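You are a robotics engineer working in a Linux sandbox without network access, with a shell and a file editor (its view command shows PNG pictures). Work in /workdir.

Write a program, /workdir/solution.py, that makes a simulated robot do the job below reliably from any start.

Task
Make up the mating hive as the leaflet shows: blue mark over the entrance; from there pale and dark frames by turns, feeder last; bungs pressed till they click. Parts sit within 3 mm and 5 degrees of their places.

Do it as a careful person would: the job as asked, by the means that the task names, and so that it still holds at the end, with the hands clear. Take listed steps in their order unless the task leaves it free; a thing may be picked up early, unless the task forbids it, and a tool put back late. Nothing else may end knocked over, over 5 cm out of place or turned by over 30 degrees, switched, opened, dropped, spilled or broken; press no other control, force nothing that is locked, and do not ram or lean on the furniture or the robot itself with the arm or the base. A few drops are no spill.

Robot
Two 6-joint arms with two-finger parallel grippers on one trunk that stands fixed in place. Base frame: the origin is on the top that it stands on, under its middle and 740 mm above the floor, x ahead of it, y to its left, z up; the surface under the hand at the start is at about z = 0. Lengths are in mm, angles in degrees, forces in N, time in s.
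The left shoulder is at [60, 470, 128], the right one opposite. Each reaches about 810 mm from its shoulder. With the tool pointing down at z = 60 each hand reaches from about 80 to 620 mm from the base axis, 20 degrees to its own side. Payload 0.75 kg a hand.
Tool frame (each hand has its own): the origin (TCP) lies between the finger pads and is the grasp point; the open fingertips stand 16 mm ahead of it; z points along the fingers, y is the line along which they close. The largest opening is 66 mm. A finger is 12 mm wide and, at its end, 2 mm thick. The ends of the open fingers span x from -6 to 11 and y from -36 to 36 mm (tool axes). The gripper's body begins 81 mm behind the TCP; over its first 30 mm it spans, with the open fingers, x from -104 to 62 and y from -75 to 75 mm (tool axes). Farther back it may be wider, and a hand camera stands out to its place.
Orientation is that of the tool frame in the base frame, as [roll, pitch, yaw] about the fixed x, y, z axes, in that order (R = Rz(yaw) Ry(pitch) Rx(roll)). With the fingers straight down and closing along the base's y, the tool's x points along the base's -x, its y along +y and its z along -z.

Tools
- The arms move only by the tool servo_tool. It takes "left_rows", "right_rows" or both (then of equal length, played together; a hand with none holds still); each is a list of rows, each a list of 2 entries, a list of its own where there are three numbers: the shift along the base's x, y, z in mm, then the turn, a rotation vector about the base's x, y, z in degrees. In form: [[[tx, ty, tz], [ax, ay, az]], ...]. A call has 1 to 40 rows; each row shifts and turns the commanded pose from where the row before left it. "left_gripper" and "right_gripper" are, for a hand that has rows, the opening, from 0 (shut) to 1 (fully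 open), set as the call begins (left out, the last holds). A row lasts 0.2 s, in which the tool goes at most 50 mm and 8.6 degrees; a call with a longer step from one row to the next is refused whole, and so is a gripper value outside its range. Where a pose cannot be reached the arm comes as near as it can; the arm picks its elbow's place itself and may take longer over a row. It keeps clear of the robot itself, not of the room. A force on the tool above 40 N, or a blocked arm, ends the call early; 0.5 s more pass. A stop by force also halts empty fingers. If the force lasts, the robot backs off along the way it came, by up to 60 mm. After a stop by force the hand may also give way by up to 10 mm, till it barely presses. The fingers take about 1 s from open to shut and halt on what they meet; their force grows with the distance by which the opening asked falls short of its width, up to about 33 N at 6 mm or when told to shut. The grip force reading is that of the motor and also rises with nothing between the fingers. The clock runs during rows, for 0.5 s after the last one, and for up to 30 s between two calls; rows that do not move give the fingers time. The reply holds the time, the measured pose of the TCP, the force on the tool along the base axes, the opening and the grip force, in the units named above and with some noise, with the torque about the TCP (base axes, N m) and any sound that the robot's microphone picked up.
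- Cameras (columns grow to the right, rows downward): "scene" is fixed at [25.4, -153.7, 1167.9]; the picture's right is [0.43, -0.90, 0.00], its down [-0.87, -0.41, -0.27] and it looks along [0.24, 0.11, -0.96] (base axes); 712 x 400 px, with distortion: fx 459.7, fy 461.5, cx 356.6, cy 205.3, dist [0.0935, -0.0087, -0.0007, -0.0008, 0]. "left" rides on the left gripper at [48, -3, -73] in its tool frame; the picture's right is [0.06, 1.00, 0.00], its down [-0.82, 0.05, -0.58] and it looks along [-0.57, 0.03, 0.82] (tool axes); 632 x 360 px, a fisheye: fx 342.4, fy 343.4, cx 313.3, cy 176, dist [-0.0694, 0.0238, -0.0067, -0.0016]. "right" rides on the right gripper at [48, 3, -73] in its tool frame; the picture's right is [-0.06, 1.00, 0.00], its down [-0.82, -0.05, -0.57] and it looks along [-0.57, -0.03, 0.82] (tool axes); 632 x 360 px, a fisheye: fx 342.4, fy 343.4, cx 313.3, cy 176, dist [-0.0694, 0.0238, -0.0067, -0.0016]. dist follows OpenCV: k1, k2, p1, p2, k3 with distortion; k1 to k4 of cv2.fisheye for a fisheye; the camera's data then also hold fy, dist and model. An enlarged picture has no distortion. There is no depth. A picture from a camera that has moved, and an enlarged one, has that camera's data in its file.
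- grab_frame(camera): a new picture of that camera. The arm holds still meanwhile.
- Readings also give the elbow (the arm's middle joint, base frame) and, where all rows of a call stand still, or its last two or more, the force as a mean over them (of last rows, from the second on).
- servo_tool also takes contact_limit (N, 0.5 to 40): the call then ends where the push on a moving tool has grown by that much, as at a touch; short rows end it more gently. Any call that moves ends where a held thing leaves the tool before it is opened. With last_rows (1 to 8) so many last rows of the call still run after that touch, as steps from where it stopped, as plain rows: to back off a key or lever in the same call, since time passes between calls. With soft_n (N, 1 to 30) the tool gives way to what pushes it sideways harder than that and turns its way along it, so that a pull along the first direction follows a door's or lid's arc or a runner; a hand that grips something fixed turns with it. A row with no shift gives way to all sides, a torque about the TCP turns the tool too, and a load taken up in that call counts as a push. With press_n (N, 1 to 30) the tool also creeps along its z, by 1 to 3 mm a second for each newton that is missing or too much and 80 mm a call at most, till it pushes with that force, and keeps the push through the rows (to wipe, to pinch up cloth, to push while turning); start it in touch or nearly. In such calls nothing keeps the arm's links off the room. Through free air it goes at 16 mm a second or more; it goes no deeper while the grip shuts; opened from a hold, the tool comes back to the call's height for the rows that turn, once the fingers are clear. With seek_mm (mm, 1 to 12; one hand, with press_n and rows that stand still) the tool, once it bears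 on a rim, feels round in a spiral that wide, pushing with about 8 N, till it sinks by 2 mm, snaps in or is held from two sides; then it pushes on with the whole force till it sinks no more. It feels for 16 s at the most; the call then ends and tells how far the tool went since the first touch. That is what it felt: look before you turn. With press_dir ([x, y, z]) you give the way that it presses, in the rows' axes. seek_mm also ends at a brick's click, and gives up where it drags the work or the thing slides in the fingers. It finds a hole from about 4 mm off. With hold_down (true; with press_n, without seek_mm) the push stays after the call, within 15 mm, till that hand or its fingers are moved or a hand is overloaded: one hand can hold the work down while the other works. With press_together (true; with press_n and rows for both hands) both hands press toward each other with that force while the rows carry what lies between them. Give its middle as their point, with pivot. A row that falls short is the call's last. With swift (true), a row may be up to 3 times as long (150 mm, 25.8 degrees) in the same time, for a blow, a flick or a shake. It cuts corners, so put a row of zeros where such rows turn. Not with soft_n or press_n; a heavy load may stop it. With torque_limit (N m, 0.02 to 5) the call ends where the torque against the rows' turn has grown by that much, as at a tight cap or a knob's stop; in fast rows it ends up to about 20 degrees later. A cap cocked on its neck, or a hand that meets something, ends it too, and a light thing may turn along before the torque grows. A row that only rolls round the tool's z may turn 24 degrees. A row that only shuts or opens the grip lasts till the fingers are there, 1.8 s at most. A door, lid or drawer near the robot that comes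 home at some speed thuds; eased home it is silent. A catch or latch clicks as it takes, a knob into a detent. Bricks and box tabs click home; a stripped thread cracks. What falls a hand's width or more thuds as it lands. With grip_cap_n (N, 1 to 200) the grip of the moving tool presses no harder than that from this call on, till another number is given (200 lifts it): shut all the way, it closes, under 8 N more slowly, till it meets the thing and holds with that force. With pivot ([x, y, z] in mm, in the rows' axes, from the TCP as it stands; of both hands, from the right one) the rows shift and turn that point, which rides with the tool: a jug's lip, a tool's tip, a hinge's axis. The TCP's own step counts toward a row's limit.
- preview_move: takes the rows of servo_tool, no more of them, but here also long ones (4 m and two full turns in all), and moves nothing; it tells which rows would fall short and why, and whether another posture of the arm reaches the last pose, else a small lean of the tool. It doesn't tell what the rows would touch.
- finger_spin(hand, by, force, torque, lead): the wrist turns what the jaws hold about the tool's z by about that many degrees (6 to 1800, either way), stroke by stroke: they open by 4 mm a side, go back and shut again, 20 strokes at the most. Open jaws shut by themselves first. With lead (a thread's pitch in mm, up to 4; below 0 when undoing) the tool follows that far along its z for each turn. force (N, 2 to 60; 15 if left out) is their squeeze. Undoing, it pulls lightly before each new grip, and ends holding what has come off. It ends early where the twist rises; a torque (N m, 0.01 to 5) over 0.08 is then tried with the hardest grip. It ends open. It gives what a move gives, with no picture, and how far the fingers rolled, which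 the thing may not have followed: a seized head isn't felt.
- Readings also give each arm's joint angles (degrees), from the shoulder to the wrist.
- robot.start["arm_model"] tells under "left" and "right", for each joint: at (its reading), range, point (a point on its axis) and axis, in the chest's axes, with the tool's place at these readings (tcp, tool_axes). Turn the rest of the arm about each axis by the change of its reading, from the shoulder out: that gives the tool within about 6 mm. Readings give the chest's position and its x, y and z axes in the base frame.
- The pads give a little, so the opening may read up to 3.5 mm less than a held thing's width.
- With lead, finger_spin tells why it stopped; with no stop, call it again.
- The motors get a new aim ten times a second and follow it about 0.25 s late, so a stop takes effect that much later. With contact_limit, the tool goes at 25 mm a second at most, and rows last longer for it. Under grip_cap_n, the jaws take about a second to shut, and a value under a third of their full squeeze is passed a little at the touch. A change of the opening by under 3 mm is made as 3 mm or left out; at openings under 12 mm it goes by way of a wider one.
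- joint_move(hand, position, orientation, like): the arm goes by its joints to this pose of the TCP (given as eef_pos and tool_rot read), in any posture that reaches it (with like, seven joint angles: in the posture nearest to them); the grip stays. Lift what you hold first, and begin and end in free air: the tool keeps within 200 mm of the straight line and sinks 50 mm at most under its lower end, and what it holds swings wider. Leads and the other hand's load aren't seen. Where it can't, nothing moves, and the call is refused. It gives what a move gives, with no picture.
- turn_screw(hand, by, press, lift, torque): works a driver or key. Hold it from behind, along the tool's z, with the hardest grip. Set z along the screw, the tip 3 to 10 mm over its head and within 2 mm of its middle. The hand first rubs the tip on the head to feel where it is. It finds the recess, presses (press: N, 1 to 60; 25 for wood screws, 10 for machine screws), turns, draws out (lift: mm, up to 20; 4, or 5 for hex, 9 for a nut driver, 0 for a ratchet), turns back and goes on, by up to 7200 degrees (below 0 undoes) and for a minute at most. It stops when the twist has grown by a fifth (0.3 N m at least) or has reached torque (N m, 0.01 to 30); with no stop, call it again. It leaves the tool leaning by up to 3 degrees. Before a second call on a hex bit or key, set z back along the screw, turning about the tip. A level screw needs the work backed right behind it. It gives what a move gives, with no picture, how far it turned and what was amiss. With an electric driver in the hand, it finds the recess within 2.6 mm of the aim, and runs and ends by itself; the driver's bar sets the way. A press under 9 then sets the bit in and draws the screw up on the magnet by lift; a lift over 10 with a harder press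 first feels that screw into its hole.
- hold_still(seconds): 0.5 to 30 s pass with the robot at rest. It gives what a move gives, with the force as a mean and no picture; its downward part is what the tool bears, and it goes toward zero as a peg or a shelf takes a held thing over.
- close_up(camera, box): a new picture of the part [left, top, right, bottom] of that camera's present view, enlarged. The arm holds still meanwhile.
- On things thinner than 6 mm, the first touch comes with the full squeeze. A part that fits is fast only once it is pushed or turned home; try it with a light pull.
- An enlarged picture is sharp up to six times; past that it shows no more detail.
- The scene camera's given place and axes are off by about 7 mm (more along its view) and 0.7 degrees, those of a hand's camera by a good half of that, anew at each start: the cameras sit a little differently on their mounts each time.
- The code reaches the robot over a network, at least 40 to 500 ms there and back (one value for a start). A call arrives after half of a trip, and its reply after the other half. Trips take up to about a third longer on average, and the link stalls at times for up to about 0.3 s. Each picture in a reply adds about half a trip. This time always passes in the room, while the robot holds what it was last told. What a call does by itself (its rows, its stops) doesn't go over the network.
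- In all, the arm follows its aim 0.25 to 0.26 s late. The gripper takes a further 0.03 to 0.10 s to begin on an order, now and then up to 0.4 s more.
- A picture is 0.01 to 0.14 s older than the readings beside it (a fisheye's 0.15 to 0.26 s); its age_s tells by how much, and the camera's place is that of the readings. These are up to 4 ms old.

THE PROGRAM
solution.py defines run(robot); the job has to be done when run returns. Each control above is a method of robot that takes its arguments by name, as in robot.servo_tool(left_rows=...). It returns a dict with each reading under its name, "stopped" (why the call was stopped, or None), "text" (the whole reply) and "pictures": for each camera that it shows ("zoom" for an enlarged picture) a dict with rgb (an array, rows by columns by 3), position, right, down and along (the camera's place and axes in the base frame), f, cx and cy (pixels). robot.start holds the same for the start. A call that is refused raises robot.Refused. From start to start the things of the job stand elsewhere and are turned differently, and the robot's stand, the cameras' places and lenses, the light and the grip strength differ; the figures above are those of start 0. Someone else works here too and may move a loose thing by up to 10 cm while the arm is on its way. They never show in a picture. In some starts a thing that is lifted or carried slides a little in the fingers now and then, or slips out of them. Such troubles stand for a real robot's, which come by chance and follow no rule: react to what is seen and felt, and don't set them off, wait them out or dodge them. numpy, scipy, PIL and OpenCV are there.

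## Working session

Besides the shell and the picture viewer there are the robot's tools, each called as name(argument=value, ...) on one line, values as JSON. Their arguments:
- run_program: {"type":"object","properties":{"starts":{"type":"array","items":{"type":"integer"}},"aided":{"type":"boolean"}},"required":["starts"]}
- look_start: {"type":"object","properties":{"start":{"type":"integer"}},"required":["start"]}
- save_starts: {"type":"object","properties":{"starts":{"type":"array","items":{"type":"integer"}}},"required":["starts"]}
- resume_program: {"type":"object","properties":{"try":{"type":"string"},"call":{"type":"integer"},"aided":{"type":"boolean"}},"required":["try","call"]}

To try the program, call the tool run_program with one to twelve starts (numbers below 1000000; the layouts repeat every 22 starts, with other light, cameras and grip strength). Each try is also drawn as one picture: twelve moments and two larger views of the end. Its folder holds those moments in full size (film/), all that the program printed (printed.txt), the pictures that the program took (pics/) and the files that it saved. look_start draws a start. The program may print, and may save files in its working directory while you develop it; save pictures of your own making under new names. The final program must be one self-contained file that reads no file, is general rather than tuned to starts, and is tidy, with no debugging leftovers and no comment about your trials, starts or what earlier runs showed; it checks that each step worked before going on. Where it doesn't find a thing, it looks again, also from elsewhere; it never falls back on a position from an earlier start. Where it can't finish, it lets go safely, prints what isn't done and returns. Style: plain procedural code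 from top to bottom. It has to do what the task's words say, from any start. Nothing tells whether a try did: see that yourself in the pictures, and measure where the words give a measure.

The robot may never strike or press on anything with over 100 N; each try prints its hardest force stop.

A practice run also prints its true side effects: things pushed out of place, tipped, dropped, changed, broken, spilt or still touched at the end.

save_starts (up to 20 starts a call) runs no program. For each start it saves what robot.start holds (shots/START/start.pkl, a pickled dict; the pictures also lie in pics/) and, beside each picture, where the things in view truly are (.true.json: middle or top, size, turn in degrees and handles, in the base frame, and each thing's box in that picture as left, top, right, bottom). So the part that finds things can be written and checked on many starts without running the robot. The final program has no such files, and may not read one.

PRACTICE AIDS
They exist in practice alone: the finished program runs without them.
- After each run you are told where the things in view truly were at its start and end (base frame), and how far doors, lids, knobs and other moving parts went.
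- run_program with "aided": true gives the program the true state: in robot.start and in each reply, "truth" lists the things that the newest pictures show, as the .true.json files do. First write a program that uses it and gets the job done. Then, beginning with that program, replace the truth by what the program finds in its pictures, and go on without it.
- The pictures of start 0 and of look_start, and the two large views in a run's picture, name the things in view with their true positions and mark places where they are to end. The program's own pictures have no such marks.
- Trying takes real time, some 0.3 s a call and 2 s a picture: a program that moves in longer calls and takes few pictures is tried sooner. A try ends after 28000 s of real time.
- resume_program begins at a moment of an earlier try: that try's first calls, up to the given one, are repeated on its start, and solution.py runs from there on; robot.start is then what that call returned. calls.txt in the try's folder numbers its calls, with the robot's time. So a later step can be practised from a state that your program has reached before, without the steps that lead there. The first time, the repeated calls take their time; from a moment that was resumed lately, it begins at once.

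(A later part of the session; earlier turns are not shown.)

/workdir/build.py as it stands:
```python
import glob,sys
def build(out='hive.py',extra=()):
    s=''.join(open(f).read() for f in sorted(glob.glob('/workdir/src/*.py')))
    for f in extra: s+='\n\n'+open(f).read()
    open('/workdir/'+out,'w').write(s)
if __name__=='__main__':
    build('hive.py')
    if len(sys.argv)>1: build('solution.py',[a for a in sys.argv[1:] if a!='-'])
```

```bash
cd /workdir; cut -c1-400 runs/029_start27/log.txt
```

```text
[   0 c512] CHECKPOINT yellow bung call 512
[   0 c512] PLAN1 yellow bung right  w 24 tip [ 0. -1. 12.] roll -3 lean 11>10@60 camunder goal [346.7 -56.8 136.2]
[   8 c516]   look2 r:396/0.72 d0.4/0.1 l:778/0.73 d0.3/0.0 | yellow bung 117/0.63 at[346.5 -57.1 139.7] d[ 0.1 -0.2 -0. ][-0.1 -0.1 -0. ]
[  26 c525]    SOUND snap
[  28 c526]     push [ 1.1 -0.2] 9N:0.5,-0.7,-0.2 10N:0.5,-2.1,-0.9 10N:1.3,-2.6,-1.1 10N:3.9,-2.4,-2.6 18N:3.9,-1.6,-2.8 17N:2.3,-1.2,-3.7 17N:1.5,-0.6,-4.2
[  36 c530]   look3 r:331/0.76 d0.3/0.1 l:760/0.74 d0.1/0.0 | yellow bung 89/0.69 at[346.6 -57.1 135.7] d[ 0.1 -0.  -4. ][1.4 2.6 0. ]
[  36 c530] DONE yellow bung 1 [-0.1 -0.2 -0.6] [ 0.1  0.2 -0.3]
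[  36 c530] CHECKPOINT red bung call 530
[  36 c530] PLAN4 red bung right  w 32 tip [ 3.  0. 13.] roll 3 lean 26>45@60 camtop goal [448.7 -56.2 136.4]
[  47 c534]   look5 r:317/0.67 d0.9/0.1
[  48 c534]   locate6 r red bung 130 False plain 0.14 82/0.10 mid[ 358.9 -233.1   98.6] up[-0.78 -0.08 -0.61] yaw5 d[-8.6 -2.7  1.2] 
[  62 c546]   look7 s:1419/0.67
[  65 c546]   locate8 s red bung inf True plain 0.41 70/0.40 mid[179.1 322.3  12.6] up[-0.97 -0.23 -0.  ] yaw94 d[-188.5  552.7  -84.8] 
[  71 c547] PLAN9 red bung left  w 32 tip [ 4. -0. 16.] roll 13 lean 13>0@30 camtop REST [472.8 334.8  24.3]
[  75 c549]   look10 l:71/0.83 d0.6/0.0
[  76 c549]   locate11 l red bung 130 True plain 0.75 72/0.50 mid[179.6 321.8  13.3] up[-0.86 -0.51 -0.05] yaw89 d[ 0.6 -0.5  0.7] 
[  80 c553]    width 30.1 of 32
[  90 c558]   look12 l:97/0.58 d0.3/0.0 r:0/0.00 d0.0/0.0 | red bung 61/0.40 at[472.1 332.5  36.5] d[ 1.  -1.2 -0.3][ 1.4  1.  -0.9]
[ 104 c569]    lower -0.3,0.1,13.1 0.3,0.4,9.7 -0.3,-0.6,4.5 -0,-0.1,-0.3 0,-0.2,-1.8 [-0.2  0.1  0.1] F [0.6, -0.6, 6.9] w 30.1
[ 111 c574]   look13 l:127/0.65 d0.1/0.0 r:0/0.00 d0.0/0.0 | red bung 69/0.48 at[470.1 334.2  23.6] d[-2.8 -0.3  1.1][-1.8 -1.   1.5]
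[ 111 c574] PLAN14 red bung left  w 32 tip [-3.  0. 13.] roll -0 lean 47>45@-59 camtop goal [448.7 -56.2 136.4]
[ 119 c578]   look15 l:111/0.74 d0.6/0.1
[ 120 c578]   locate16 l red bung 130 True plain 1.10 57/0.80 mid[464.3 343.4  25.4] up[ 0.99  0.06 -0.1 ] yaw156 d[-0.1 -0.   2.2] 
[ 150 c589]   look17 l:271/0.74 d0.8/0.1 r:371/0.69 d0.7/0.2 | red bung 93/0.54 at[449.7 -57.4 149.9] d[ 0.5 -1.2  0.3][-0.9 -1.9  0.2]
[ 171 c595]    lower -0.2,0.1,12.4 -0.7,-0.5,6.7 0,-0.5,5.8 0.5,-0.9,4.2 0.7,-1,3.4 [-0.4 -0.4 -0.1] F [2.0, -3.8, 10.2] w 30.1
[ 179 c598]     push [0 0] 15N:0.1,0.0,-0.3 13N:-0.3,0.3,-0.7 15N:-0.3,0.5,-1.5
[ 187 c603]   look18 l:300/0.79 d0.2/0.0 r:416/0.76 d0.2/0.0 | red bung 115/0.72 at[448.7 -56.2 138.4] d[-0.4  0.6 -0. ][-1.3  0.1 -0. ]
[ 187 c603] PLAN19 red bung right  w 32 tip [-1. -2. 12.] roll 2 lean 30>30@1 camtop goal [448.7 -56.2 136.4]
[ 199 c609]   look20 r:307/0.70 d0.3/0.1 l:462/0.69 d0.3/0.0 | red bung 104/0.68 at[448.6 -55.7 138.6] d[-0.2  0.5  0.3][ 1.9  0.1 -0. ]
[ 215 c619]    SOUND snap
[ 217 c620]     push [ 0.1 -0.4] 8N:0.2,-0.0,-0.3 6N:-0.3,-0.3,-0.5 14N:-0.4,-0.4,-0.6 16N:-0.4,-0.5,-0.8 18N:-1.0,-0.3,-2.0 16N:-0.1,-0.8,-2.3
[ 225 c624]   look21 r:397/0.77 d0.6/0.1 l:546/0.74 d0.1/0.0 | red bung 94/0.83 at[448.5 -55.6 136.7] d[-0.   0.1 -1.9][ 1.9 -1.1 -0. ]
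[ 225 c624] DONE red bung 4 [-0.2  0.6  0.3] [ 2.  -1.  -0.1]
[ 225 c624] CHECKPOINT roof call 624
[ 225 c624] PLAN22 roof right  w 19 tip [ 3. -0. 29.] roll 0 lean 20>20@1 camtop goal [386.1 -56.4 144.1]
[ 235 c629]   look23 r:63/0.70 d2.9/0.1
[ 235 c629]   locate24 r roof 130 True plain 1.12 96/0.84 mid[ 505.9 -424.2   33.4] up[-0. -0.  1.] yaw24 d[1.8 1.2 2.5] 
[ 241 c635]    width 19.5 of 19
[ 270 c644]   look25 r:165/0.71 d1.5/0.0 l:535/0.66 d0.2/0.0 | roof 285/0.59 at[385.1 -55.3 170. ] d[-1.4 -1.9  1. ][-0.3 -0.1 -0.2]
[ 283 c653]    lower 0.2,0.4,24.9 -1.2,0.9,22.6 0.5,0.4,17.1 1,-0.3,8.2 -0.8,0.7,4.3 -1.5,0.8,2.3 -1.4,0.6,1.9 [0.2 0.  0.3] F [0.6, 2.0, 5.6] w 19.5
[ 297 c660]   look26 r:256/0.74 d0.3/0.0 l:633/0.67 d0.1/0.0 | roof 335/0.65 at[385.1 -57.5 145.3] d[-1.4 -0.5 -2.4][-0.4 -0.2 -0.1]
[ 297 c660]   look27 r:256/0.75 d0.0/0.0 l:623/0.66 d0.1/0.0 | roof 335/0.65 at[385.3 -57.6 144.7] d[-0.8 -1.2  0.6][-0.3 -0.1  0.2]
[ 297 c660] DONE roof 1 [-0.8 -1.2  0.6] [-0.3 -0.1  0.2]
```

```bash
cd /workdir && head -c 700 shots/3/pics/*scene*.true.json; echo; cat dev.py | head -40
```

```text
{"time_s": 0.0, "things": [{"name": "entrance block", "centre": [272.0, 176.0, 16.0], "size": [104.0, 12.0, 14.0], "yaw": -130.0, "tilt": 0, "foot_top_z": [9.0, 24.0], "box": [260, 150, 279, 191]}, {"name": "hive body", "centre": [440.0, 123.0, 59.0], "size": [130.0, 206.0, 100.0], "yaw": 98.0, "tilt": 0, "foot_top_z": [9.0, 109.0], "box": [276, 62, 361, 170]}, {"name": "pale wax frame", "centre": [417.0, -225.0, 56.0], "size": [118.0, 18.0, 85.0], "yaw": -90.0, "tilt": 0, "foot_top_z": [13.0, 98.0], "box": [431, 181, 469, 210]}, {"name": "dark comb frame", "centre": [249.0, -225.0, 56.0], "size": [118.0, 18.0, 85.0], "yaw": -90.0, "tilt": 0, "foot_top_z": [13.0, 98.0], "box":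 [385, 238, 436
# practice helpers
import pickle,time,threading,os,sys
import numpy as np
np.set_printoptions(precision=2,suppress=True,linewidth=200)
def watchdog(seconds):
    def bark():
        print('WATCHDOG: real time is up',flush=True); os._exit(3)
    t=threading.Timer(seconds,bark); t.daemon=True; t.start()
```

```bash
cd /workdir && python3 build.py - && grep -nE "import|while |open\(" solution.py
```

```text
1:from contextlib import suppress
2:from functools import cache
3:from itertools import product
4:from types import SimpleNamespace
6:import cv2
7:import numpy as np
8:from scipy.linalg import block_diag, eigvalsh
9:from scipy.optimize import linprog
10:from scipy.sparse.csgraph import dijkstra
11:from scipy.spatial import KDTree
12:from scipy.spatial.transform import Rotation
866:        while path[-1] != 1:
951:    """The cost of the hand's nearness to other things while it holds a part there; infinite where it would touch them."""
1785:        while steps:
```

run_program(starts=[28])

```text
start 28: the program ran to its end; ended at 1059 s after 594 calls; force stops 0; side effects: none; picture: runs/030_start28/film.png
truly, at the start (base frame, mm): entrance block middle [250.0, 125.0, 16.0], turned -90.0 degrees; hive body middle [405.0, 125.0, 59.0], turned -90.0 degrees; pale wax frame middle [417.0, -225.0, 56.0], turned -90.0 degrees; dark comb frame middle [249.0, -225.0, 56.0], turned -90.0 degrees; pale wax frame middle [291.0, -225.0, 56.0], turned -90.0 degrees; dark comb frame middle [333.0, -225.0, 56.0], turned -90.0 degrees; pale wax frame middle [501.0, -225.0, 56.0], turned -90.0 degrees; dark comb frame middle [459.0, -225.0, 56.0], turned -90.0 degrees; frame feeder middle [375.0, -225.0, 56.0], turned -90.0 degrees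; hive inner cover middle [425.0, 327.0, 23.0], turned 175.0 degrees; hive roof middle [405.0, -405.0, 32.0], turned -90.0 degrees; feed bung middle [300.0, 282.0, 20.0], turned 159.0 degrees; queen cell bung middle [169.0, 250.0, 11.0], turned -116.0 degrees; hive floor middle [374.0, -50.0, 28.0], turned -90.0 degrees; hive work board middle [375.0, -50.0, 40.0], turned -90.0 degrees; hive leaflet middle [669.0, -91.0, 133.0], turned -94.0 degrees
truly, at the end (base frame, mm): hive body middle [391.0, -50.0, 86.0], turned -90.0 degrees; hive inner cover middle [391.0, -49.0, 147.0], turned -90.0 degrees; hive roof middle [391.0, -49.0, 167.0], turned 90.0 degrees; feed bung middle [453.0, -49.0, 147.0], turned 70.0 degrees; queen cell bung middle [351.0, -49.0, 148.0], turned -25.0 degrees
```

```bash
cd /workdir; ls; ls runs | tail -5; wc -l solution.py src/*; cat runs/030_start28/printed.txt
```

```text
__pycache__
build.py
cams006.pkl
colours.pkl
dev.py
devhook.py
devworld.py
e1.py
e10.py
e2.py
e3.py
e4.py
e5.py
e6.py
e7.py
e8.py
e9.py
ed.py
err9.pkl
fake.py
geo.py
geo1.pkl
hive.py
mkres.py
mock.py
mont.py
pics
refit.py
rep.py
runs
shots
solution.py
src
src_ctx4
src_ctx5
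src_ctx6
start0
t1.py
t10.py
t11.py
t12.py
t13.py
t14.py
t15.py
t16.py
t17.py
t18.py
t19.py
t2.py
t20.py
t21.py
t22.py
t23.py
t24.py
t25.py
t26.py
t27.py
t28.py
t29.py
t3.py
t30.py
t31.py
t32.py
t32b.py
t33.py
t34.py
t35.py
t36.py
t37.py
t38.py
t39.py
t4.py
t40.py
t41.py
t42.py
t43.py
t44.py
t45.py
t46.py
t47.py
t5.py
t6.py
t7.py
t8.py
t9.py
tab.py
truth.py
undef.py
v
x1.py
x2.py
x3.py
x4.py
x5.py
x6.py
x7.py
x8.py
x9.py
027_start25
028_start26
028_start27
029_start27
030_start28
  1790 solution.py
    83 src/a_poses.py
    82 src/b_shapes.py
    99 src/c_arms.py
   296 src/d_vision.py
   104 src/e_parts.py
   125 src/f_motion.py
   227 src/g_plan.py
   127 src/h_look.py
   330 src/i_survey.py
   148 src/j_work.py
   169 src/k_job.py
  3580 total
```

View /workdir/runs/030_start28/film.png

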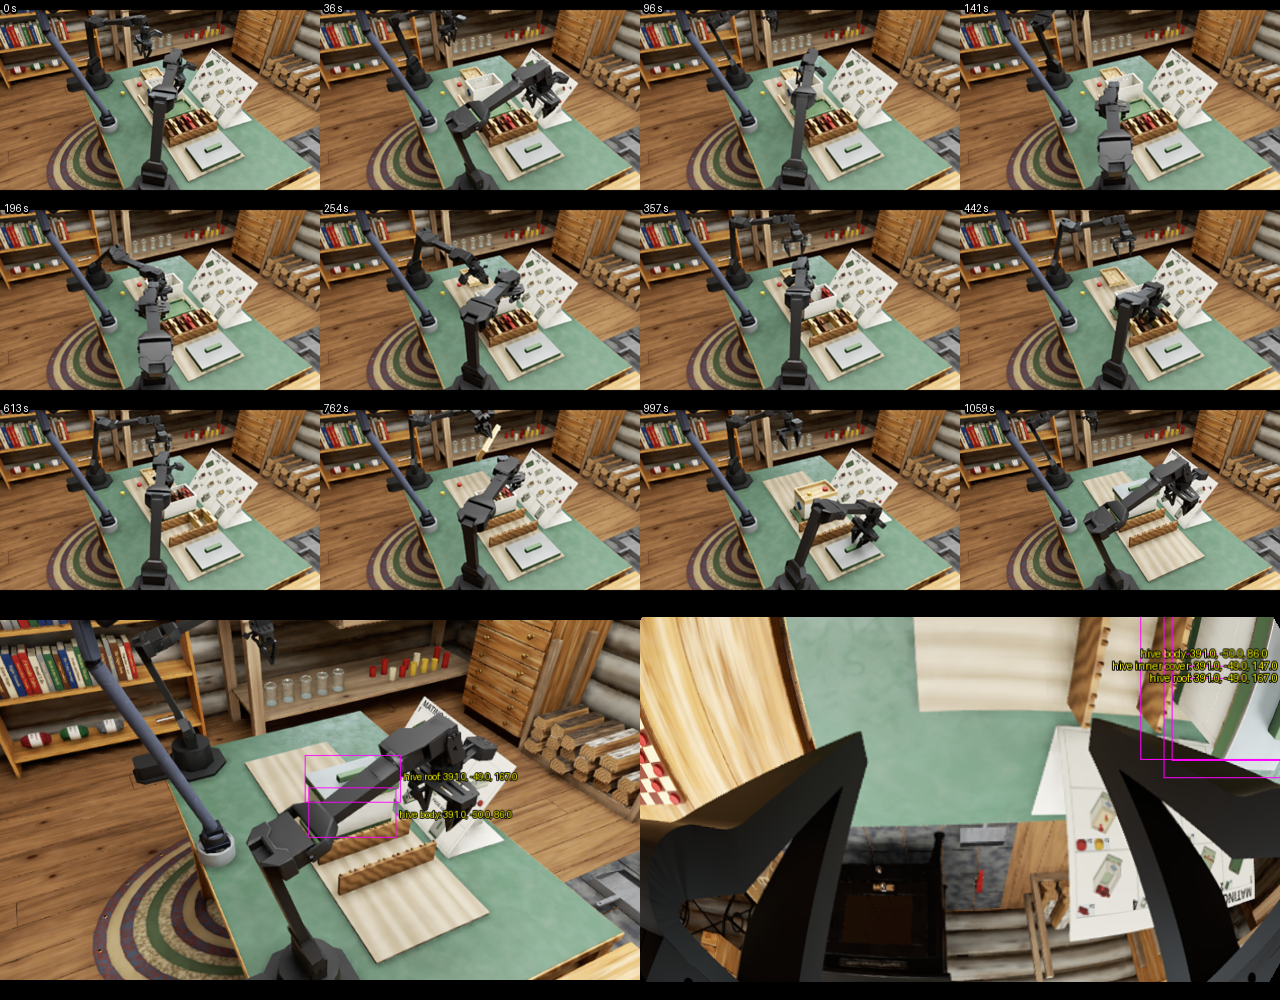

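```bash
cd /workdir; cp solution.py solution_clean_030.py; cp -r src src_ctx7; python3 build.py devhook.py x7.py; tail -20 solution.py; cat runs/030_start28/calls.txt | grep -i -n "click" | head
```

```text
    def save(job,tag):
        pickle.dump(dict(snap(job),calls=S.calls),open(f"ck_{tag.replace(' ','_')}.pkl",'wb')); say('CHECKPOINT',tag,'call',S.calls)
    @wrap('install')
    def _(old,job,thing):
        save(job,thing.name); S.moves=0; old(job,thing)
        e=twist_to(thing.at,min(place_of(job,thing)@thing.kind.likenesses,key=lambda a:gap(a,thing.at)[1])); say('DONE',thing.name,S.moves,e[:3].round(1),(e[3:]/DEG).round(1))
        if S.moves>1: S.notes.append(f'{thing.name} x{S.moves}')
    return S
def resume(robot,path,first):
    job=restore(robot,path); steps=list(STEPS)
    for name in steps[steps.index(first):]: install(job,job.parts[name])
    stand_down(job)


real_run=run
def run(robot):
    import time
    S=hook(robot,2400)
    try: real_run(robot)
    finally: print('calls',S.calls,'secs',round(time.time()-S.t0),'; '.join(S.notes)[:600])
```

run_program(starts=[40,24])

```text
start 40: the program ran to its end; ended at 767 s after 440 calls; force stops 0; side effects: none; picture: runs/031_start40/film.png
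truly, at the start (base frame, mm): entrance block middle [212.0, 194.0, 15.0], turned -145.0 degrees; hive body middle [405.0, 125.0, 59.0], turned -90.0 degrees; pale wax frame middle [417.0, -225.0, 56.0], turned -90.0 degrees; dark comb frame middle [249.0, -225.0, 56.0], turned -90.0 degrees; pale wax frame middle [291.0, -225.0, 56.0], turned -90.0 degrees; dark comb frame middle [333.0, -225.0, 56.0], turned -90.0 degrees; pale wax frame middle [501.0, -225.0, 56.0], turned -90.0 degrees; dark comb frame middle [459.0, -225.0, 56.0], turned -90.0 degrees; frame feeder middle [375.0, -225.0, 56.0], turned -90.0 degrees; hive inner cover middle [397.0, 375.0, 22.0], turned -30.0 degrees; hive roof middle [450.0, -429.0, 32.0], turned 16.0 degrees; feed bung middle [102.0, 335.0, 11.0], turned 24.0 degrees; queen cell bung middle [199.0, 284.0, 12.0], turned -84.0 degrees; hive floor middle [374.0, -50.0, 28.0], turned -90.0 degrees; hive work board middle [375.0, -50.0, 40.0], turned -90.0 degrees; hive leaflet middle [665.0, -38.0, 133.0], turned -88.0 degrees
truly, at the end (base frame, mm): entrance block middle [212.0, 194.0, 15.0], turned -145.0 degrees; hive body middle [95.0, -208.0, 50.0], turned -90.0 degrees; pale wax frame middle [417.0, -225.0, 56.0], turned -90.0 degrees; dark comb frame middle [249.0, -225.0, 56.0], turned -90.0 degrees; pale wax frame middle [291.0, -225.0, 56.0], turned -90.0 degrees; dark comb frame middle [333.0, -225.0, 56.0], turned -90.0 degrees; pale wax frame middle [501.0, -225.0, 56.0], turned -90.0 degrees; dark comb frame middle [459.0, -225.0, 56.0], turned -90.0 degrees; frame feeder middle [375.0, -225.0, 56.0], turned -90.0 degrees; hive inner cover middle [401.0, 342.0, 27.0], turned -71.0 degrees; hive roof middle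 [450.0, -429.0, 32.0], turned 16.0 degrees; feed bung middle [102.0, 335.0, 11.0], turned 24.0 degrees; queen cell bung middle [476.0, 109.0, 20.0], turned -107.0 degrees
Not done: entrance block, body, feeder, dark frame 1, dark frame 2, dark frame 3, pale frame 1, pale frame 2, pale frame 3, inner cover, yellow bung, red bung, roof (the entrance block doesn't come to sit in its place).
calls 440 secs 734 entrance block: the left arm was stopped

start 24: the program ran to its end; ended at 920 s after 489 calls; force stops 0; side effects: none; picture: runs/031_start24/film.png
truly, at the start (base frame, mm): entrance block middle [229.0, 189.0, 16.0], turned -91.0 degrees; hive body middle [405.0, 125.0, 59.0], turned -90.0 degrees; pale wax frame middle [417.0, -225.0, 56.0], turned -90.0 degrees; dark comb frame middle [249.0, -225.0, 56.0], turned -90.0 degrees; pale wax frame middle [291.0, -225.0, 56.0], turned -90.0 degrees; dark comb frame middle [333.0, -225.0, 56.0], turned -90.0 degrees; pale wax frame middle [501.0, -225.0, 56.0], turned -90.0 degrees; dark comb frame middle [459.0, -225.0, 56.0], turned -90.0 degrees; frame feeder middle [375.0, -225.0, 56.0], turned -90.0 degrees; hive inner cover middle [417.0, 329.0, 23.0], turned -11.0 degrees; hive roof middle [498.0, -433.0, 29.0], turned 142.0 degrees; feed bung middle [237.0, 429.0, 11.0], turned -102.0 degrees; queen cell bung middle [172.0, 320.0, 11.0], turned 73.0 degrees; hive floor middle [374.0, -50.0, 28.0], turned -90.0 degrees; hive work board middle [375.0, -50.0, 40.0], turned -90.0 degrees; hive leaflet middle [669.0, -59.0, 133.0], turned -87.0 degrees
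truly, at the end (base frame, mm): entrance block middle [294.0, -50.0, 28.0], turned -90.0 degrees; hive body middle [391.0, -51.0, 86.0], turned -90.0 degrees; hive inner cover middle [392.0, -51.0, 147.0], turned -90.0 degrees; hive roof middle [392.0, -51.0, 167.0], turned 89.0 degrees; feed bung middle [454.0, -51.0, 147.0], turned -42.0 degrees
calls 489 secs 973 red bung x2
```

```bash
cd /workdir; grep -E "PLAN|DONE|MISHAP|STOP|SOUND|unsettled|survey|SURVEY" runs/031_start40/log.txt | cut -c1-260 | head -70
```

```text
[ 127 c56] PLAN33 entrance block none
[ 130 c58] PLAN34 yellow bung left  w 24 tip [ 2.  1. 13.] roll 12 lean 18>40@30 camtop goal [ 53.9 224.3  11.4]
[ 136 c60] PLAN37 entrance block none
[ 138 c62] PLAN38 yellow bung left  w 24 tip [ 3.  2. 14.] roll -6 lean 8>30@30 camtop goal [ 72.6 235.1  11.4]
[ 145 c64] PLAN41 entrance block none
[ 150 c66] PLAN42 yellow bung left  w 24 tip [ 2.  1. 12.] roll 3 lean 17>30@30 camtop goal [ 63.2 229.7   0. ]
[ 192 c92] PLAN47 entrance block none
[ 193 c93] PLAN48 body right  w 5 tip [  8. -62.  84.] roll -0 lean 45>45@-0 camtop goal [  82.5 -210.3    0. ]
[ 244 c117] PLAN53 entrance block none
[ 245 c117] PLAN54 inner cover left  w 8 tip [-1. 61. 18.] roll -0 lean 8>5@150 camtop goal [383.4 349.2   9. ]
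[ 282 c140]    unsettled [ 0.6 -0.2 -0.7] 0.1
[ 297 c150] PLAN59 entrance block none
[ 302 c152] PLAN60 yellow bung left  w 24 tip [-0. -1. 12.] roll -0 lean 10>10@90 camtop goal [ 63.  229.6   0. ]
[ 340 c180] PLAN65 entrance block none
[ 344 c181] PLAN66 yellow bung left  w 24 tip [ 0.  0. 11.] roll -0 lean 1>0@0 camtop goal [343.1 149.3   9. ]
[ 389 c212] PLAN71 entrance block none
[ 389 c212] PLAN72 inner cover left  w 8 tip [ -1. -61.  18.] roll 0 lean 5>5@150 camtop goal [382.6 348.4   9. ]
[ 425 c239] PLAN77 entrance block none
[ 426 c239] PLAN78 inner cover left  w 8 tip [ -1. -61.  18.] roll 0 lean 10>10@120 camtop goal [381.9 348.3   9. ]
[ 462 c264] PLAN83 entrance block none
[ 467 c265] PLAN84 yellow bung left  w 24 tip [-1.  1. 12.] roll -1 lean 21>20@60 camtop goal [ 63.2 229.7   0. ]
[ 499 c286]    unsettled [-0.5 -1.5  0.9] 0.4
[ 512 c297] PLAN89 entrance block none
[ 516 c298] PLAN90 yellow bung left  w 24 tip [ 1.  0. 12.] roll 0 lean 12>10@-60 camunder goal [363.  109.2   9. ]
[ 561 c327] PLAN95 entrance block none
[ 562 c327] PLAN96 yellow bung left  w 24 tip [ 1. -1. 12.] roll -0 lean 19>20@-30 camunder goal [463.  109.1   9. ]
[ 605 c354] PLAN101 entrance block none
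[ 605 c354] PLAN102 inner cover left  w 8 tip [-1. 61. 18.] roll -4 lean 8>10@150 camtop goal [382.  349.3   9. ]
[ 642 c379] PLAN107 entrance block none
[ 642 c379] PLAN108 inner cover left  w 8 tip [ -2. -61.  18.] roll 0 lean 15>15@120 camtop goal [382.3 348.8   9. ]
[ 674 c400] PLAN113 entrance block none
[ 674 c400] PLAN114 inner cover left  w 8 tip [-2. 61. 18.] roll -0 lean 12>15@-150 camtop goal [382.7 352.7   9. ]
[ 711 c423] PLAN119 entrance block none
[ 711 c423] PLAN120 inner cover left  w 8 tip [ -0. -61.  18.] roll -0 lean 0>0@0 camtop goal [423.3 269.1   9. ]
[ 728 c435]    STOPPED stopped in row 10 (left hand): the held thing left the tool; the commanded pose is now the measured one | t: 755.6 left_eef_pos: [422.8, 288.0, 86.7] left_tool_rot: [176.7, -0.7, -170.2] left_force: [0.7, 0.3, 0.7] left_torque: [0.04, 0.
[ 728 c435] MISHAP the left arm was stopped @ ['advance', 'put', 'travel', 'drive', 'send']
```

View /workdir/runs/031_start40/film.png

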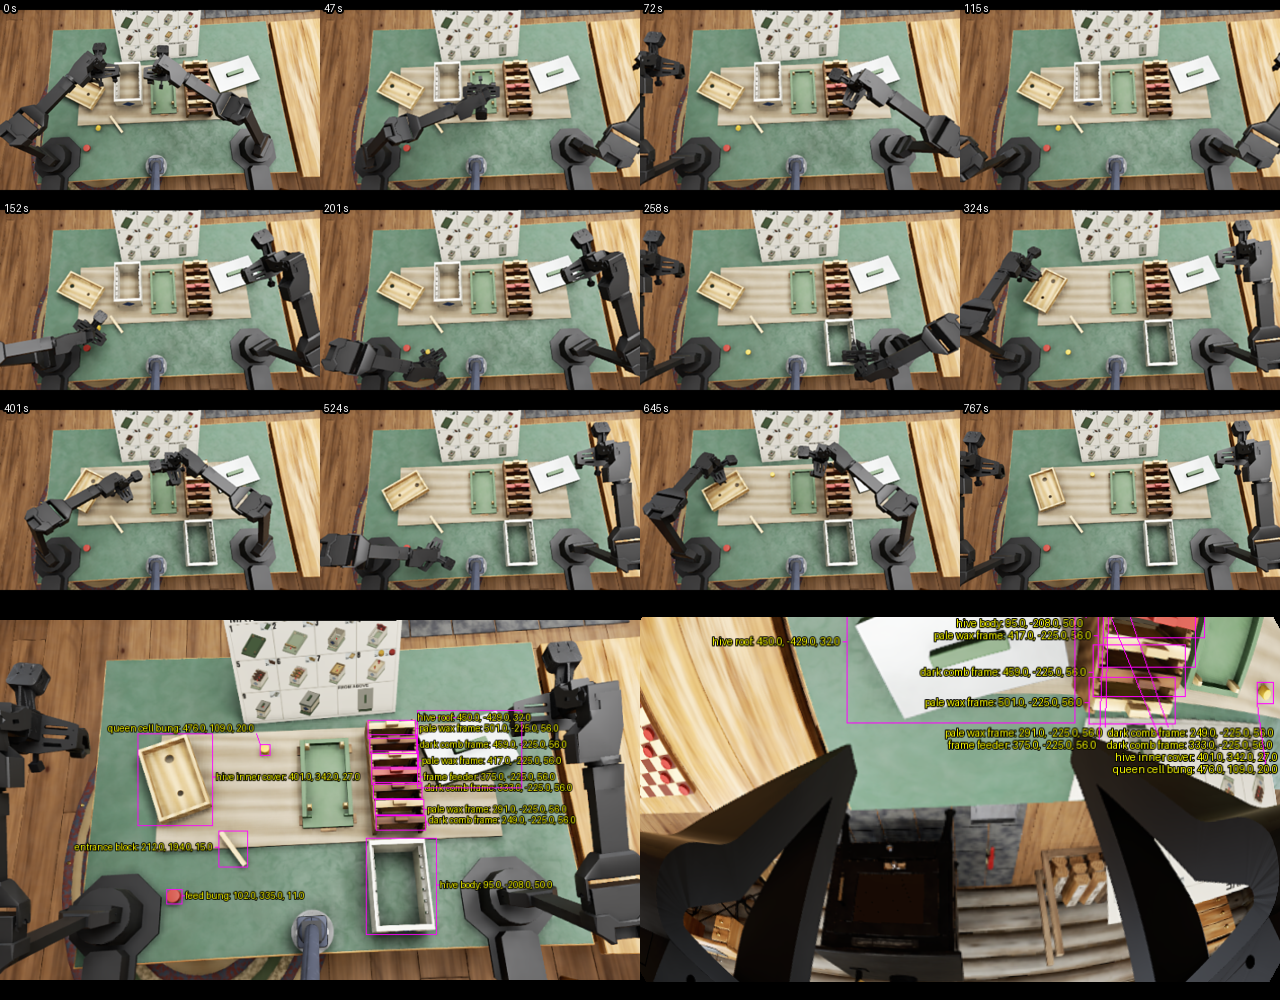

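```bash
cd /workdir; cat src/g_plan.py
```

```text
# ---------------------------------------------------------------------------
# Planning: clear routes, places to look from, and which hand holds a part how.
# ---------------------------------------------------------------------------

APPROACH = 55.0
CRUISING_HEIGHT = 140.0
REST_JOINTS, PARKED_JOINTS = np.array([[5.0, -15, 85, 0, 100, 0], [-35, -15, 85, 0, 100, 0]])


def known(job, but=()):
    return [(thing.form, thing.at) for name, thing in job.things.items() if name not in but]


def obstacles(job, but=()):
    fixed = [(TABLE, np.eye(4)), (MAST, np.eye(4))]
    fixed += [(ARM_FOOT, base_error(arm) @ pose(shoulder(hand) * (1, 1, 0))) for hand, arm in job.arms.items()]
    if "board" in job.things:
        fixed.append((LEAFLET_ROOM, job.things["board"].at))
    return fixed + known(job, but)


def hand_shapes(arm, at, width=None):
    held = [(arm.held.form, at @ arm.grip)] if arm.held else []
    return [(fingers(round(arm.width if width is None else width)), at), (PALM, at)] + held


def arm_shapes(arm, joints=None):
    """The upper arm, the forearm, the hand and what it holds."""
    joints = arm.joints if joints is None else joints
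    links = chain(arm.hand, joints + arm.errors[6:12])
    return [(UPPER_ARM_LINK, links[1]), (FOREARM_LINK, links[2])] + hand_shapes(arm, hand_at(arm, joints))


def room_around(job, arm, joints, enough=20.0):
    """How far the arm is from the things, and, with a wider berth, from the other arm."""
    shapes = arm_shapes(arm, joints)
    things = apart(shapes[1:], obstacles(job, but=[arm.held.name] if arm.held else []), enough)
    return min(things, apart(shapes, arm_shapes(job.arms[OTHER[arm.hand]]), enough + 25) - 25)


def raised(arm, joints, height):
    """The joints for the hand that much higher, drawn toward the shoulder as far as the reach asks."""
    at = shifted(hand_at(arm, joints), (0, 0, height))
    inward = unit((shoulder(arm.hand) - carry(at, (0, 0, -WRIST_TO_TCP))) * (1, 1, 0))
    options, spare = joints_to(arm, np.array([shifted(at, inward * by) for by in range(0, 200, 20)]))
    return options[np.argmax(spare > 8)] if (spare > 8).any() else joints


def route(job, arm, goal):
    """Corners in joint space by which the arm gets to the goal without coming near anything. An empty hand keeps above all loose things."""
    start, random = arm.joints, np.random.default_rng(len(arm.sightings))
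    ends = [(hand_at(arm, joints), room_around(job, arm, joints)) for joints in (start, goal)]
    strays = np.linspace(start, goal, 200) + random.normal(size=(200, 6)) * (20, 15, 25, 20, 20, 40) - (0, 10, 10, 0, 0, 0)
    strays = np.clip(strays, (-100, -60, 25, -100, 25, -165), (130, 60, 150, 100, 115, 165))
    corners = [start, goal] + [raised(arm, joints, height) for joints in (start, (start + goal) / 2, goal) for height in (50, 100, 170)]
    corners = np.array(corners + [joints for joints in strays if hand_at(arm, joints)[2, 2] < -0.6])
    lengths = np.abs(corners[:, None] - corners) @ (9, 9, 6, 3, 4, 2)

    def roomy(joints):
        at = hand_at(arm, joints)
        high = at[2, 3] >= min([CRUISING_HEIGHT] + [end[2, 3] - 10 + 0.5 * np.linalg.norm((at - end)[:2, 3]) for end, _ in ends])
        return (high or arm.held) and room_around(job, arm, joints) >= min([20] + [room - 1.5 + 0.12 * sum(gap(at, end)) for end, room in ends])

    @cache
    def clear(a, b):
        between = np.linspace(corners[a], corners[b], int(lengths[a, b] / 25) + 2)[1:]
        return all(map(roomy, random.permutation(between)))

    costs = lengths + 300
    for _ in range(600):
        totals, onward = dijkstra(costs, indices=1, return_predecessors=True)
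        if np.isinf(totals[0]):
            break
        path = [0]
        while path[-1] != 1:
            path.append(onward[path[-1]])
        blocked = next((leg for leg in [*zip(path, path), *zip(path, path[1:])] if not clear(*leg)), None)
        if not blocked:
            return corners[path]
        a, b = blocked if blocked[0] != blocked[1] else (blocked[0], slice(None))
        costs[a, b] = costs[b, a] = np.inf
    raise Mishap(f"the {arm.hand} arm has no clear way")


def viewpoint(job, arm, sights, avoid=(), across=None):
    """The joints from which the arm's camera best sees these shapes, clear of the shapes to avoid and not along the line across."""
    target = carry(sights[0][1], (sights[0][0]["low"] + sights[0][0]["high"]) / 2)
    hands = []
    for heading, lean, distance in product(range(0, 360, 20), (-25, -10, 5, 20), (220, 280, 350)):
        turn = hand_turn(heading, lean)
        hands.append(pose(target - turn @ carry(arm.mount, (0, 0, distance)), turn))
    options, spare = joints_to(arm, np.array(hands))
    screens = obstacles(job, but=[name for name, thing in job.things.items() if any(thing.at is at for _, at in sights)])
    best = (-np.inf, None)
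    for joints in [arm.joints, *options[spare > 12]]:
        shapes, camera = arm_shapes(arm, joints), hand_at(arm, joints) @ arm.mount
        offset = carry(inverse(camera), target)
        value = -np.linalg.norm(offset) / 700 - np.hypot(*offset[:2]) / 300 - np.abs(joints - arm.joints).sum() / 2500
        value += 0.1 * (joints is arm.joints) - (0 if across is None else 0.4 * (camera[:3, 2] @ across) ** 2)
        if value + 0.6 > best[0] and apart(shapes[1:], screens + list(sights), 45) > 40 and apart(shapes, avoid, 70) > 65:
            seen = [len(outline(arm.lens, camera, form, at, screens + list(avoid[:4]))[0]) / len(form["points"]) for form, at in sights]
            best = max(best, (value + min(np.mean(seen), 0.6), joints), key=lambda choice: choice[0])
    return best[1]


def resting_places(job, thing):
    """Poses in which a part can be set down on the way: where it lay, and in a few roomy spots on the board and in front of it."""
    board, origin = job.things["board"].at, thing.home if holder_of(job, thing) else thing.at
    if thing.hangs:
        return free_slots(job, thing, rack_slots(job))
    others, spots = obstacles(job, but=[thing.name, "board"])[1:], []
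    for x, y in [*product(range(-300, 101, 20), range(-400, 401, 40)), carry(inverse(board) @ origin, thing.kind.middle)[:2]]:
        inside = min(160 - abs(x), 440 - abs(y))
        spot = carry(board, (x, y, 9 if inside > 0 else 0))
        if abs(inside) > 35 and spot[0] > 60:
            free = apart([(SMALL_BUNG, pose(spot))], others + [(RACK if inside > 0 else BOARD, board)], 100)
            spots.append((free - 0.15 * np.linalg.norm(spot - origin[:3, 3]), spot))
    chosen = [spots[-1][1]]
    for _, spot in sorted(spots, key=lambda choice: -choice[0]):
        if len(chosen) < 5 and all(np.linalg.norm(spot - other) > 90 for other in chosen[1:]):
            chosen.append(spot)
    places = [rest_on(thing.kind, spot, spin("z", yaw) @ rest) for spot in chosen for rest in thing.kind.rests[:2] for yaw in range(0, 360, 30)]
    bulk = shape([box(*np.c_[thing.form["low"], thing.form["high"]].ravel())])
    return [at for at in places if apart([(bulk, shifted(at, (0, 0, 9)))], obstacles(job, but=[thing.name]), 9) > 8]


def rest_on(part, spot, turn):
    """The pose of a part so turned, with its middle over the spot."""
    return pose(spot - (turn @ part.middle) * (1, 1, 0) - (0, 0, (part.form["corners"] @ turn[2]).min()), turn)


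def hold_costs(arm, hands, lift):
    """A quick cost for each pose of the hand, which is infinite out of reach or in the table."""
    backed, lifted = hands.copy(), hands.copy()
    backed[..., :3, 3] -= APPROACH * hands[..., :3, 2]
    lifted[..., 2, 3] += lift
    (joints, spare), (upper, spare_lifted) = joints_to(arm, hands), joints_to(arm, lifted)
    spare = np.minimum.reduce([spare, spare_lifted, joints_to(arm, backed)[1]])
    lowest = (hands[..., 2, :3] @ PALM["corners"].T).min(-1) + hands[..., 2, 3]
    lean, look = (np.arccos(np.clip(-hands[..., 2, :3] @ way, -1, 1)) / DEG for way in ((0, 0, 1), arm.mount[:3, 2]))
    cost = 25 / (np.maximum(spare, 0) + 2) + (lean / 45) ** 2 + (look / 80) ** 2 + 30 * hands[..., 2, 1] ** 2 + (joints[..., 5] / 200) ** 2
    return np.where((spare > 2) & (lowest > 3) & (lean < 62) & (np.abs(upper - joints).max(-1) < 60), cost, np.inf)


def opening_for(width):
    return min(width + 12, FULL_OPENING)


def meets_itself(job, arm, at):
    """Whether the robot would refuse this pose for being too near its own foot."""
    if np.linalg.norm((at[:3, 3] - shoulder(arm.hand))[:2]) > 270:
        return False
    path = np.r_[np.linspace(arm.order, REST_JOINTS, 3), np.linspace(REST_JOINTS, joints_to(arm, shifted(at, (0, 0, -5)))[0], 5)[1:]]
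    tools = [chain(arm.hand, joints)[-1] for joints in path]
    rows = [[list(twist[:3]), list(twist[3:] / DEG)] for twist in map(twist_to, tools[1:], tools)]
    return "no clear posture" in job.robot.preview_move(**{arm.hand + "_rows": rows})["text"]


def crowding(job, arm, thing, place, at, width, in_hand=False):
    """The cost of the hand's nearness to other things while it holds a part there; infinite where it would touch them."""
    others, backed = obstacles(job, but=[thing.name]) + ([] if in_hand else [(thing.form, place)]), at @ pose((0, 0, -APPROACH))
    tips = 2 * in_hand + min(apart([(fingers(round(opening_for(width))), at @ pose((0, 0, -back)))], others, 4) for back in (0, 12, 30))
    if tips < 1:
        return np.inf
    palm = 2 * in_hand + min(apart([(PALM, at), (PALM, backed)], others, 22), 5 + apart([(fingers(FULL_OPENING), backed)], others, 17))
    forearm = apart([arm_shapes(arm, joints_to(arm, hand)[0])[1] for hand in (at, backed)], others, 15)
    return np.inf if palm < 7 or forearm < 14 else 1.5 / tips + (max(22 - palm, 0) / 4) ** 3


def holder_of(job, thing):
    return next((arm for arm in job.arms.values() if arm.held is thing), None)


def plan_move(job, thing, goals):
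    """The first move of the cheapest way to get a part to one of its goals: the arm, its grasp, and where it sets the part down."""
    part, arms, holder = thing.kind, list(job.arms.values()), holder_of(job, thing)
    grasps = part.grasps + ([(inverse(holder.grip), holder.width, 0)] if holder else [])
    held_as, widths, extras = (np.array(column) for column in zip(*grasps))
    in_hand = (arms.index(holder) + 1) * len(grasps) - 1 if holder else None
    extras = np.tile(extras, 2) + 4 * np.array([thing.setbacks.count(hold) for hold in range(2 * len(grasps))])
    for most_moves in (1, 4) if goals else ():
        poses = [thing.at @ part.takings, np.concatenate([goal @ part.likenesses for goal in goals])]
        poses += [place @ part.likenesses for place in resting_places(job, thing)] if most_moves > 1 else []
        table = [np.concatenate([hold_costs(arm, alike @ held_as[:, None], part.lift) for arm in arms]) for alike in poses]
        table[0] += np.inf if holder else 0
        best, checked = np.array([costs.min(1) for costs in table]), set()
        for _ in range(3000):
            steps = [(place, hold, table[place][hold].argmin()) for place, hold in cheapest_moves(best, extras, most_moves, in_hand)]
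            hands = [poses[place][like] @ held_as[hold % len(grasps)] for place, hold, like in steps]
            unchecked = [(check, step, at) for check in ("room", "robot") for step, at in zip(steps, hands) if (check, step) not in checked]
            if not unchecked:
                break
            check, (place, hold, like), at = unchecked[0]
            arm, width = arms[hold // len(grasps)], widths[hold % len(grasps)]
            if check == "room":
                table[place][hold, like] += crowding(job, arm, thing, poses[place][like] if place else thing.at, at, width, hold == in_hand)
            elif meets_itself(job, arm, at):
                table[place][hold, like] = np.inf
            best[place, hold] = table[place][hold].min()
            checked.add((check, (place, hold, like)))
        if steps and not unchecked:
            down = 0 if holder else 1
            place, hold, like = steps[down]
            return SimpleNamespace(thing=thing, arm=arms[hold // len(grasps)], width=widths[hold % len(grasps)], hold=hold,
                                   grasp=inverse(thing.at) @ hands[0], like_grasp=held_as[hold % len(grasps)],
                                   place=poses[place][like], hand=hands[down], last=place == 1)
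    return None


def cheapest_moves(costs, extras, most_moves, first_hold):
    """The places and holds, in turn taking up and setting down, that lead from place 0 (or from a hold) to place 1."""
    at_place, trail, outcomes = np.where(np.arange(len(costs)) == 0, 0, np.inf), [], []
    for move in range(most_moves):
        taking = at_place[:, None] + costs
        holding = taking.min(0) + extras + 10
        if move == 0 and first_hold is not None:
            holding = np.where(np.arange(len(holding)) == first_hold, 0, np.inf)
        at_place = (holding + costs).min(1)
        trail.append((taking.argmin(0), (holding + costs).argmin(1)))
        outcomes.append(at_place[1])
    steps, place = [], 1
    for sources, holds in reversed(trail[:np.argmin(outcomes) + 1] if np.isfinite(min(outcomes)) else []):
        steps = [(sources[holds[place]], holds[place]), (place, holds[place])] + steps
        place = sources[holds[place]]
    return steps[first_hold is not None:]
```

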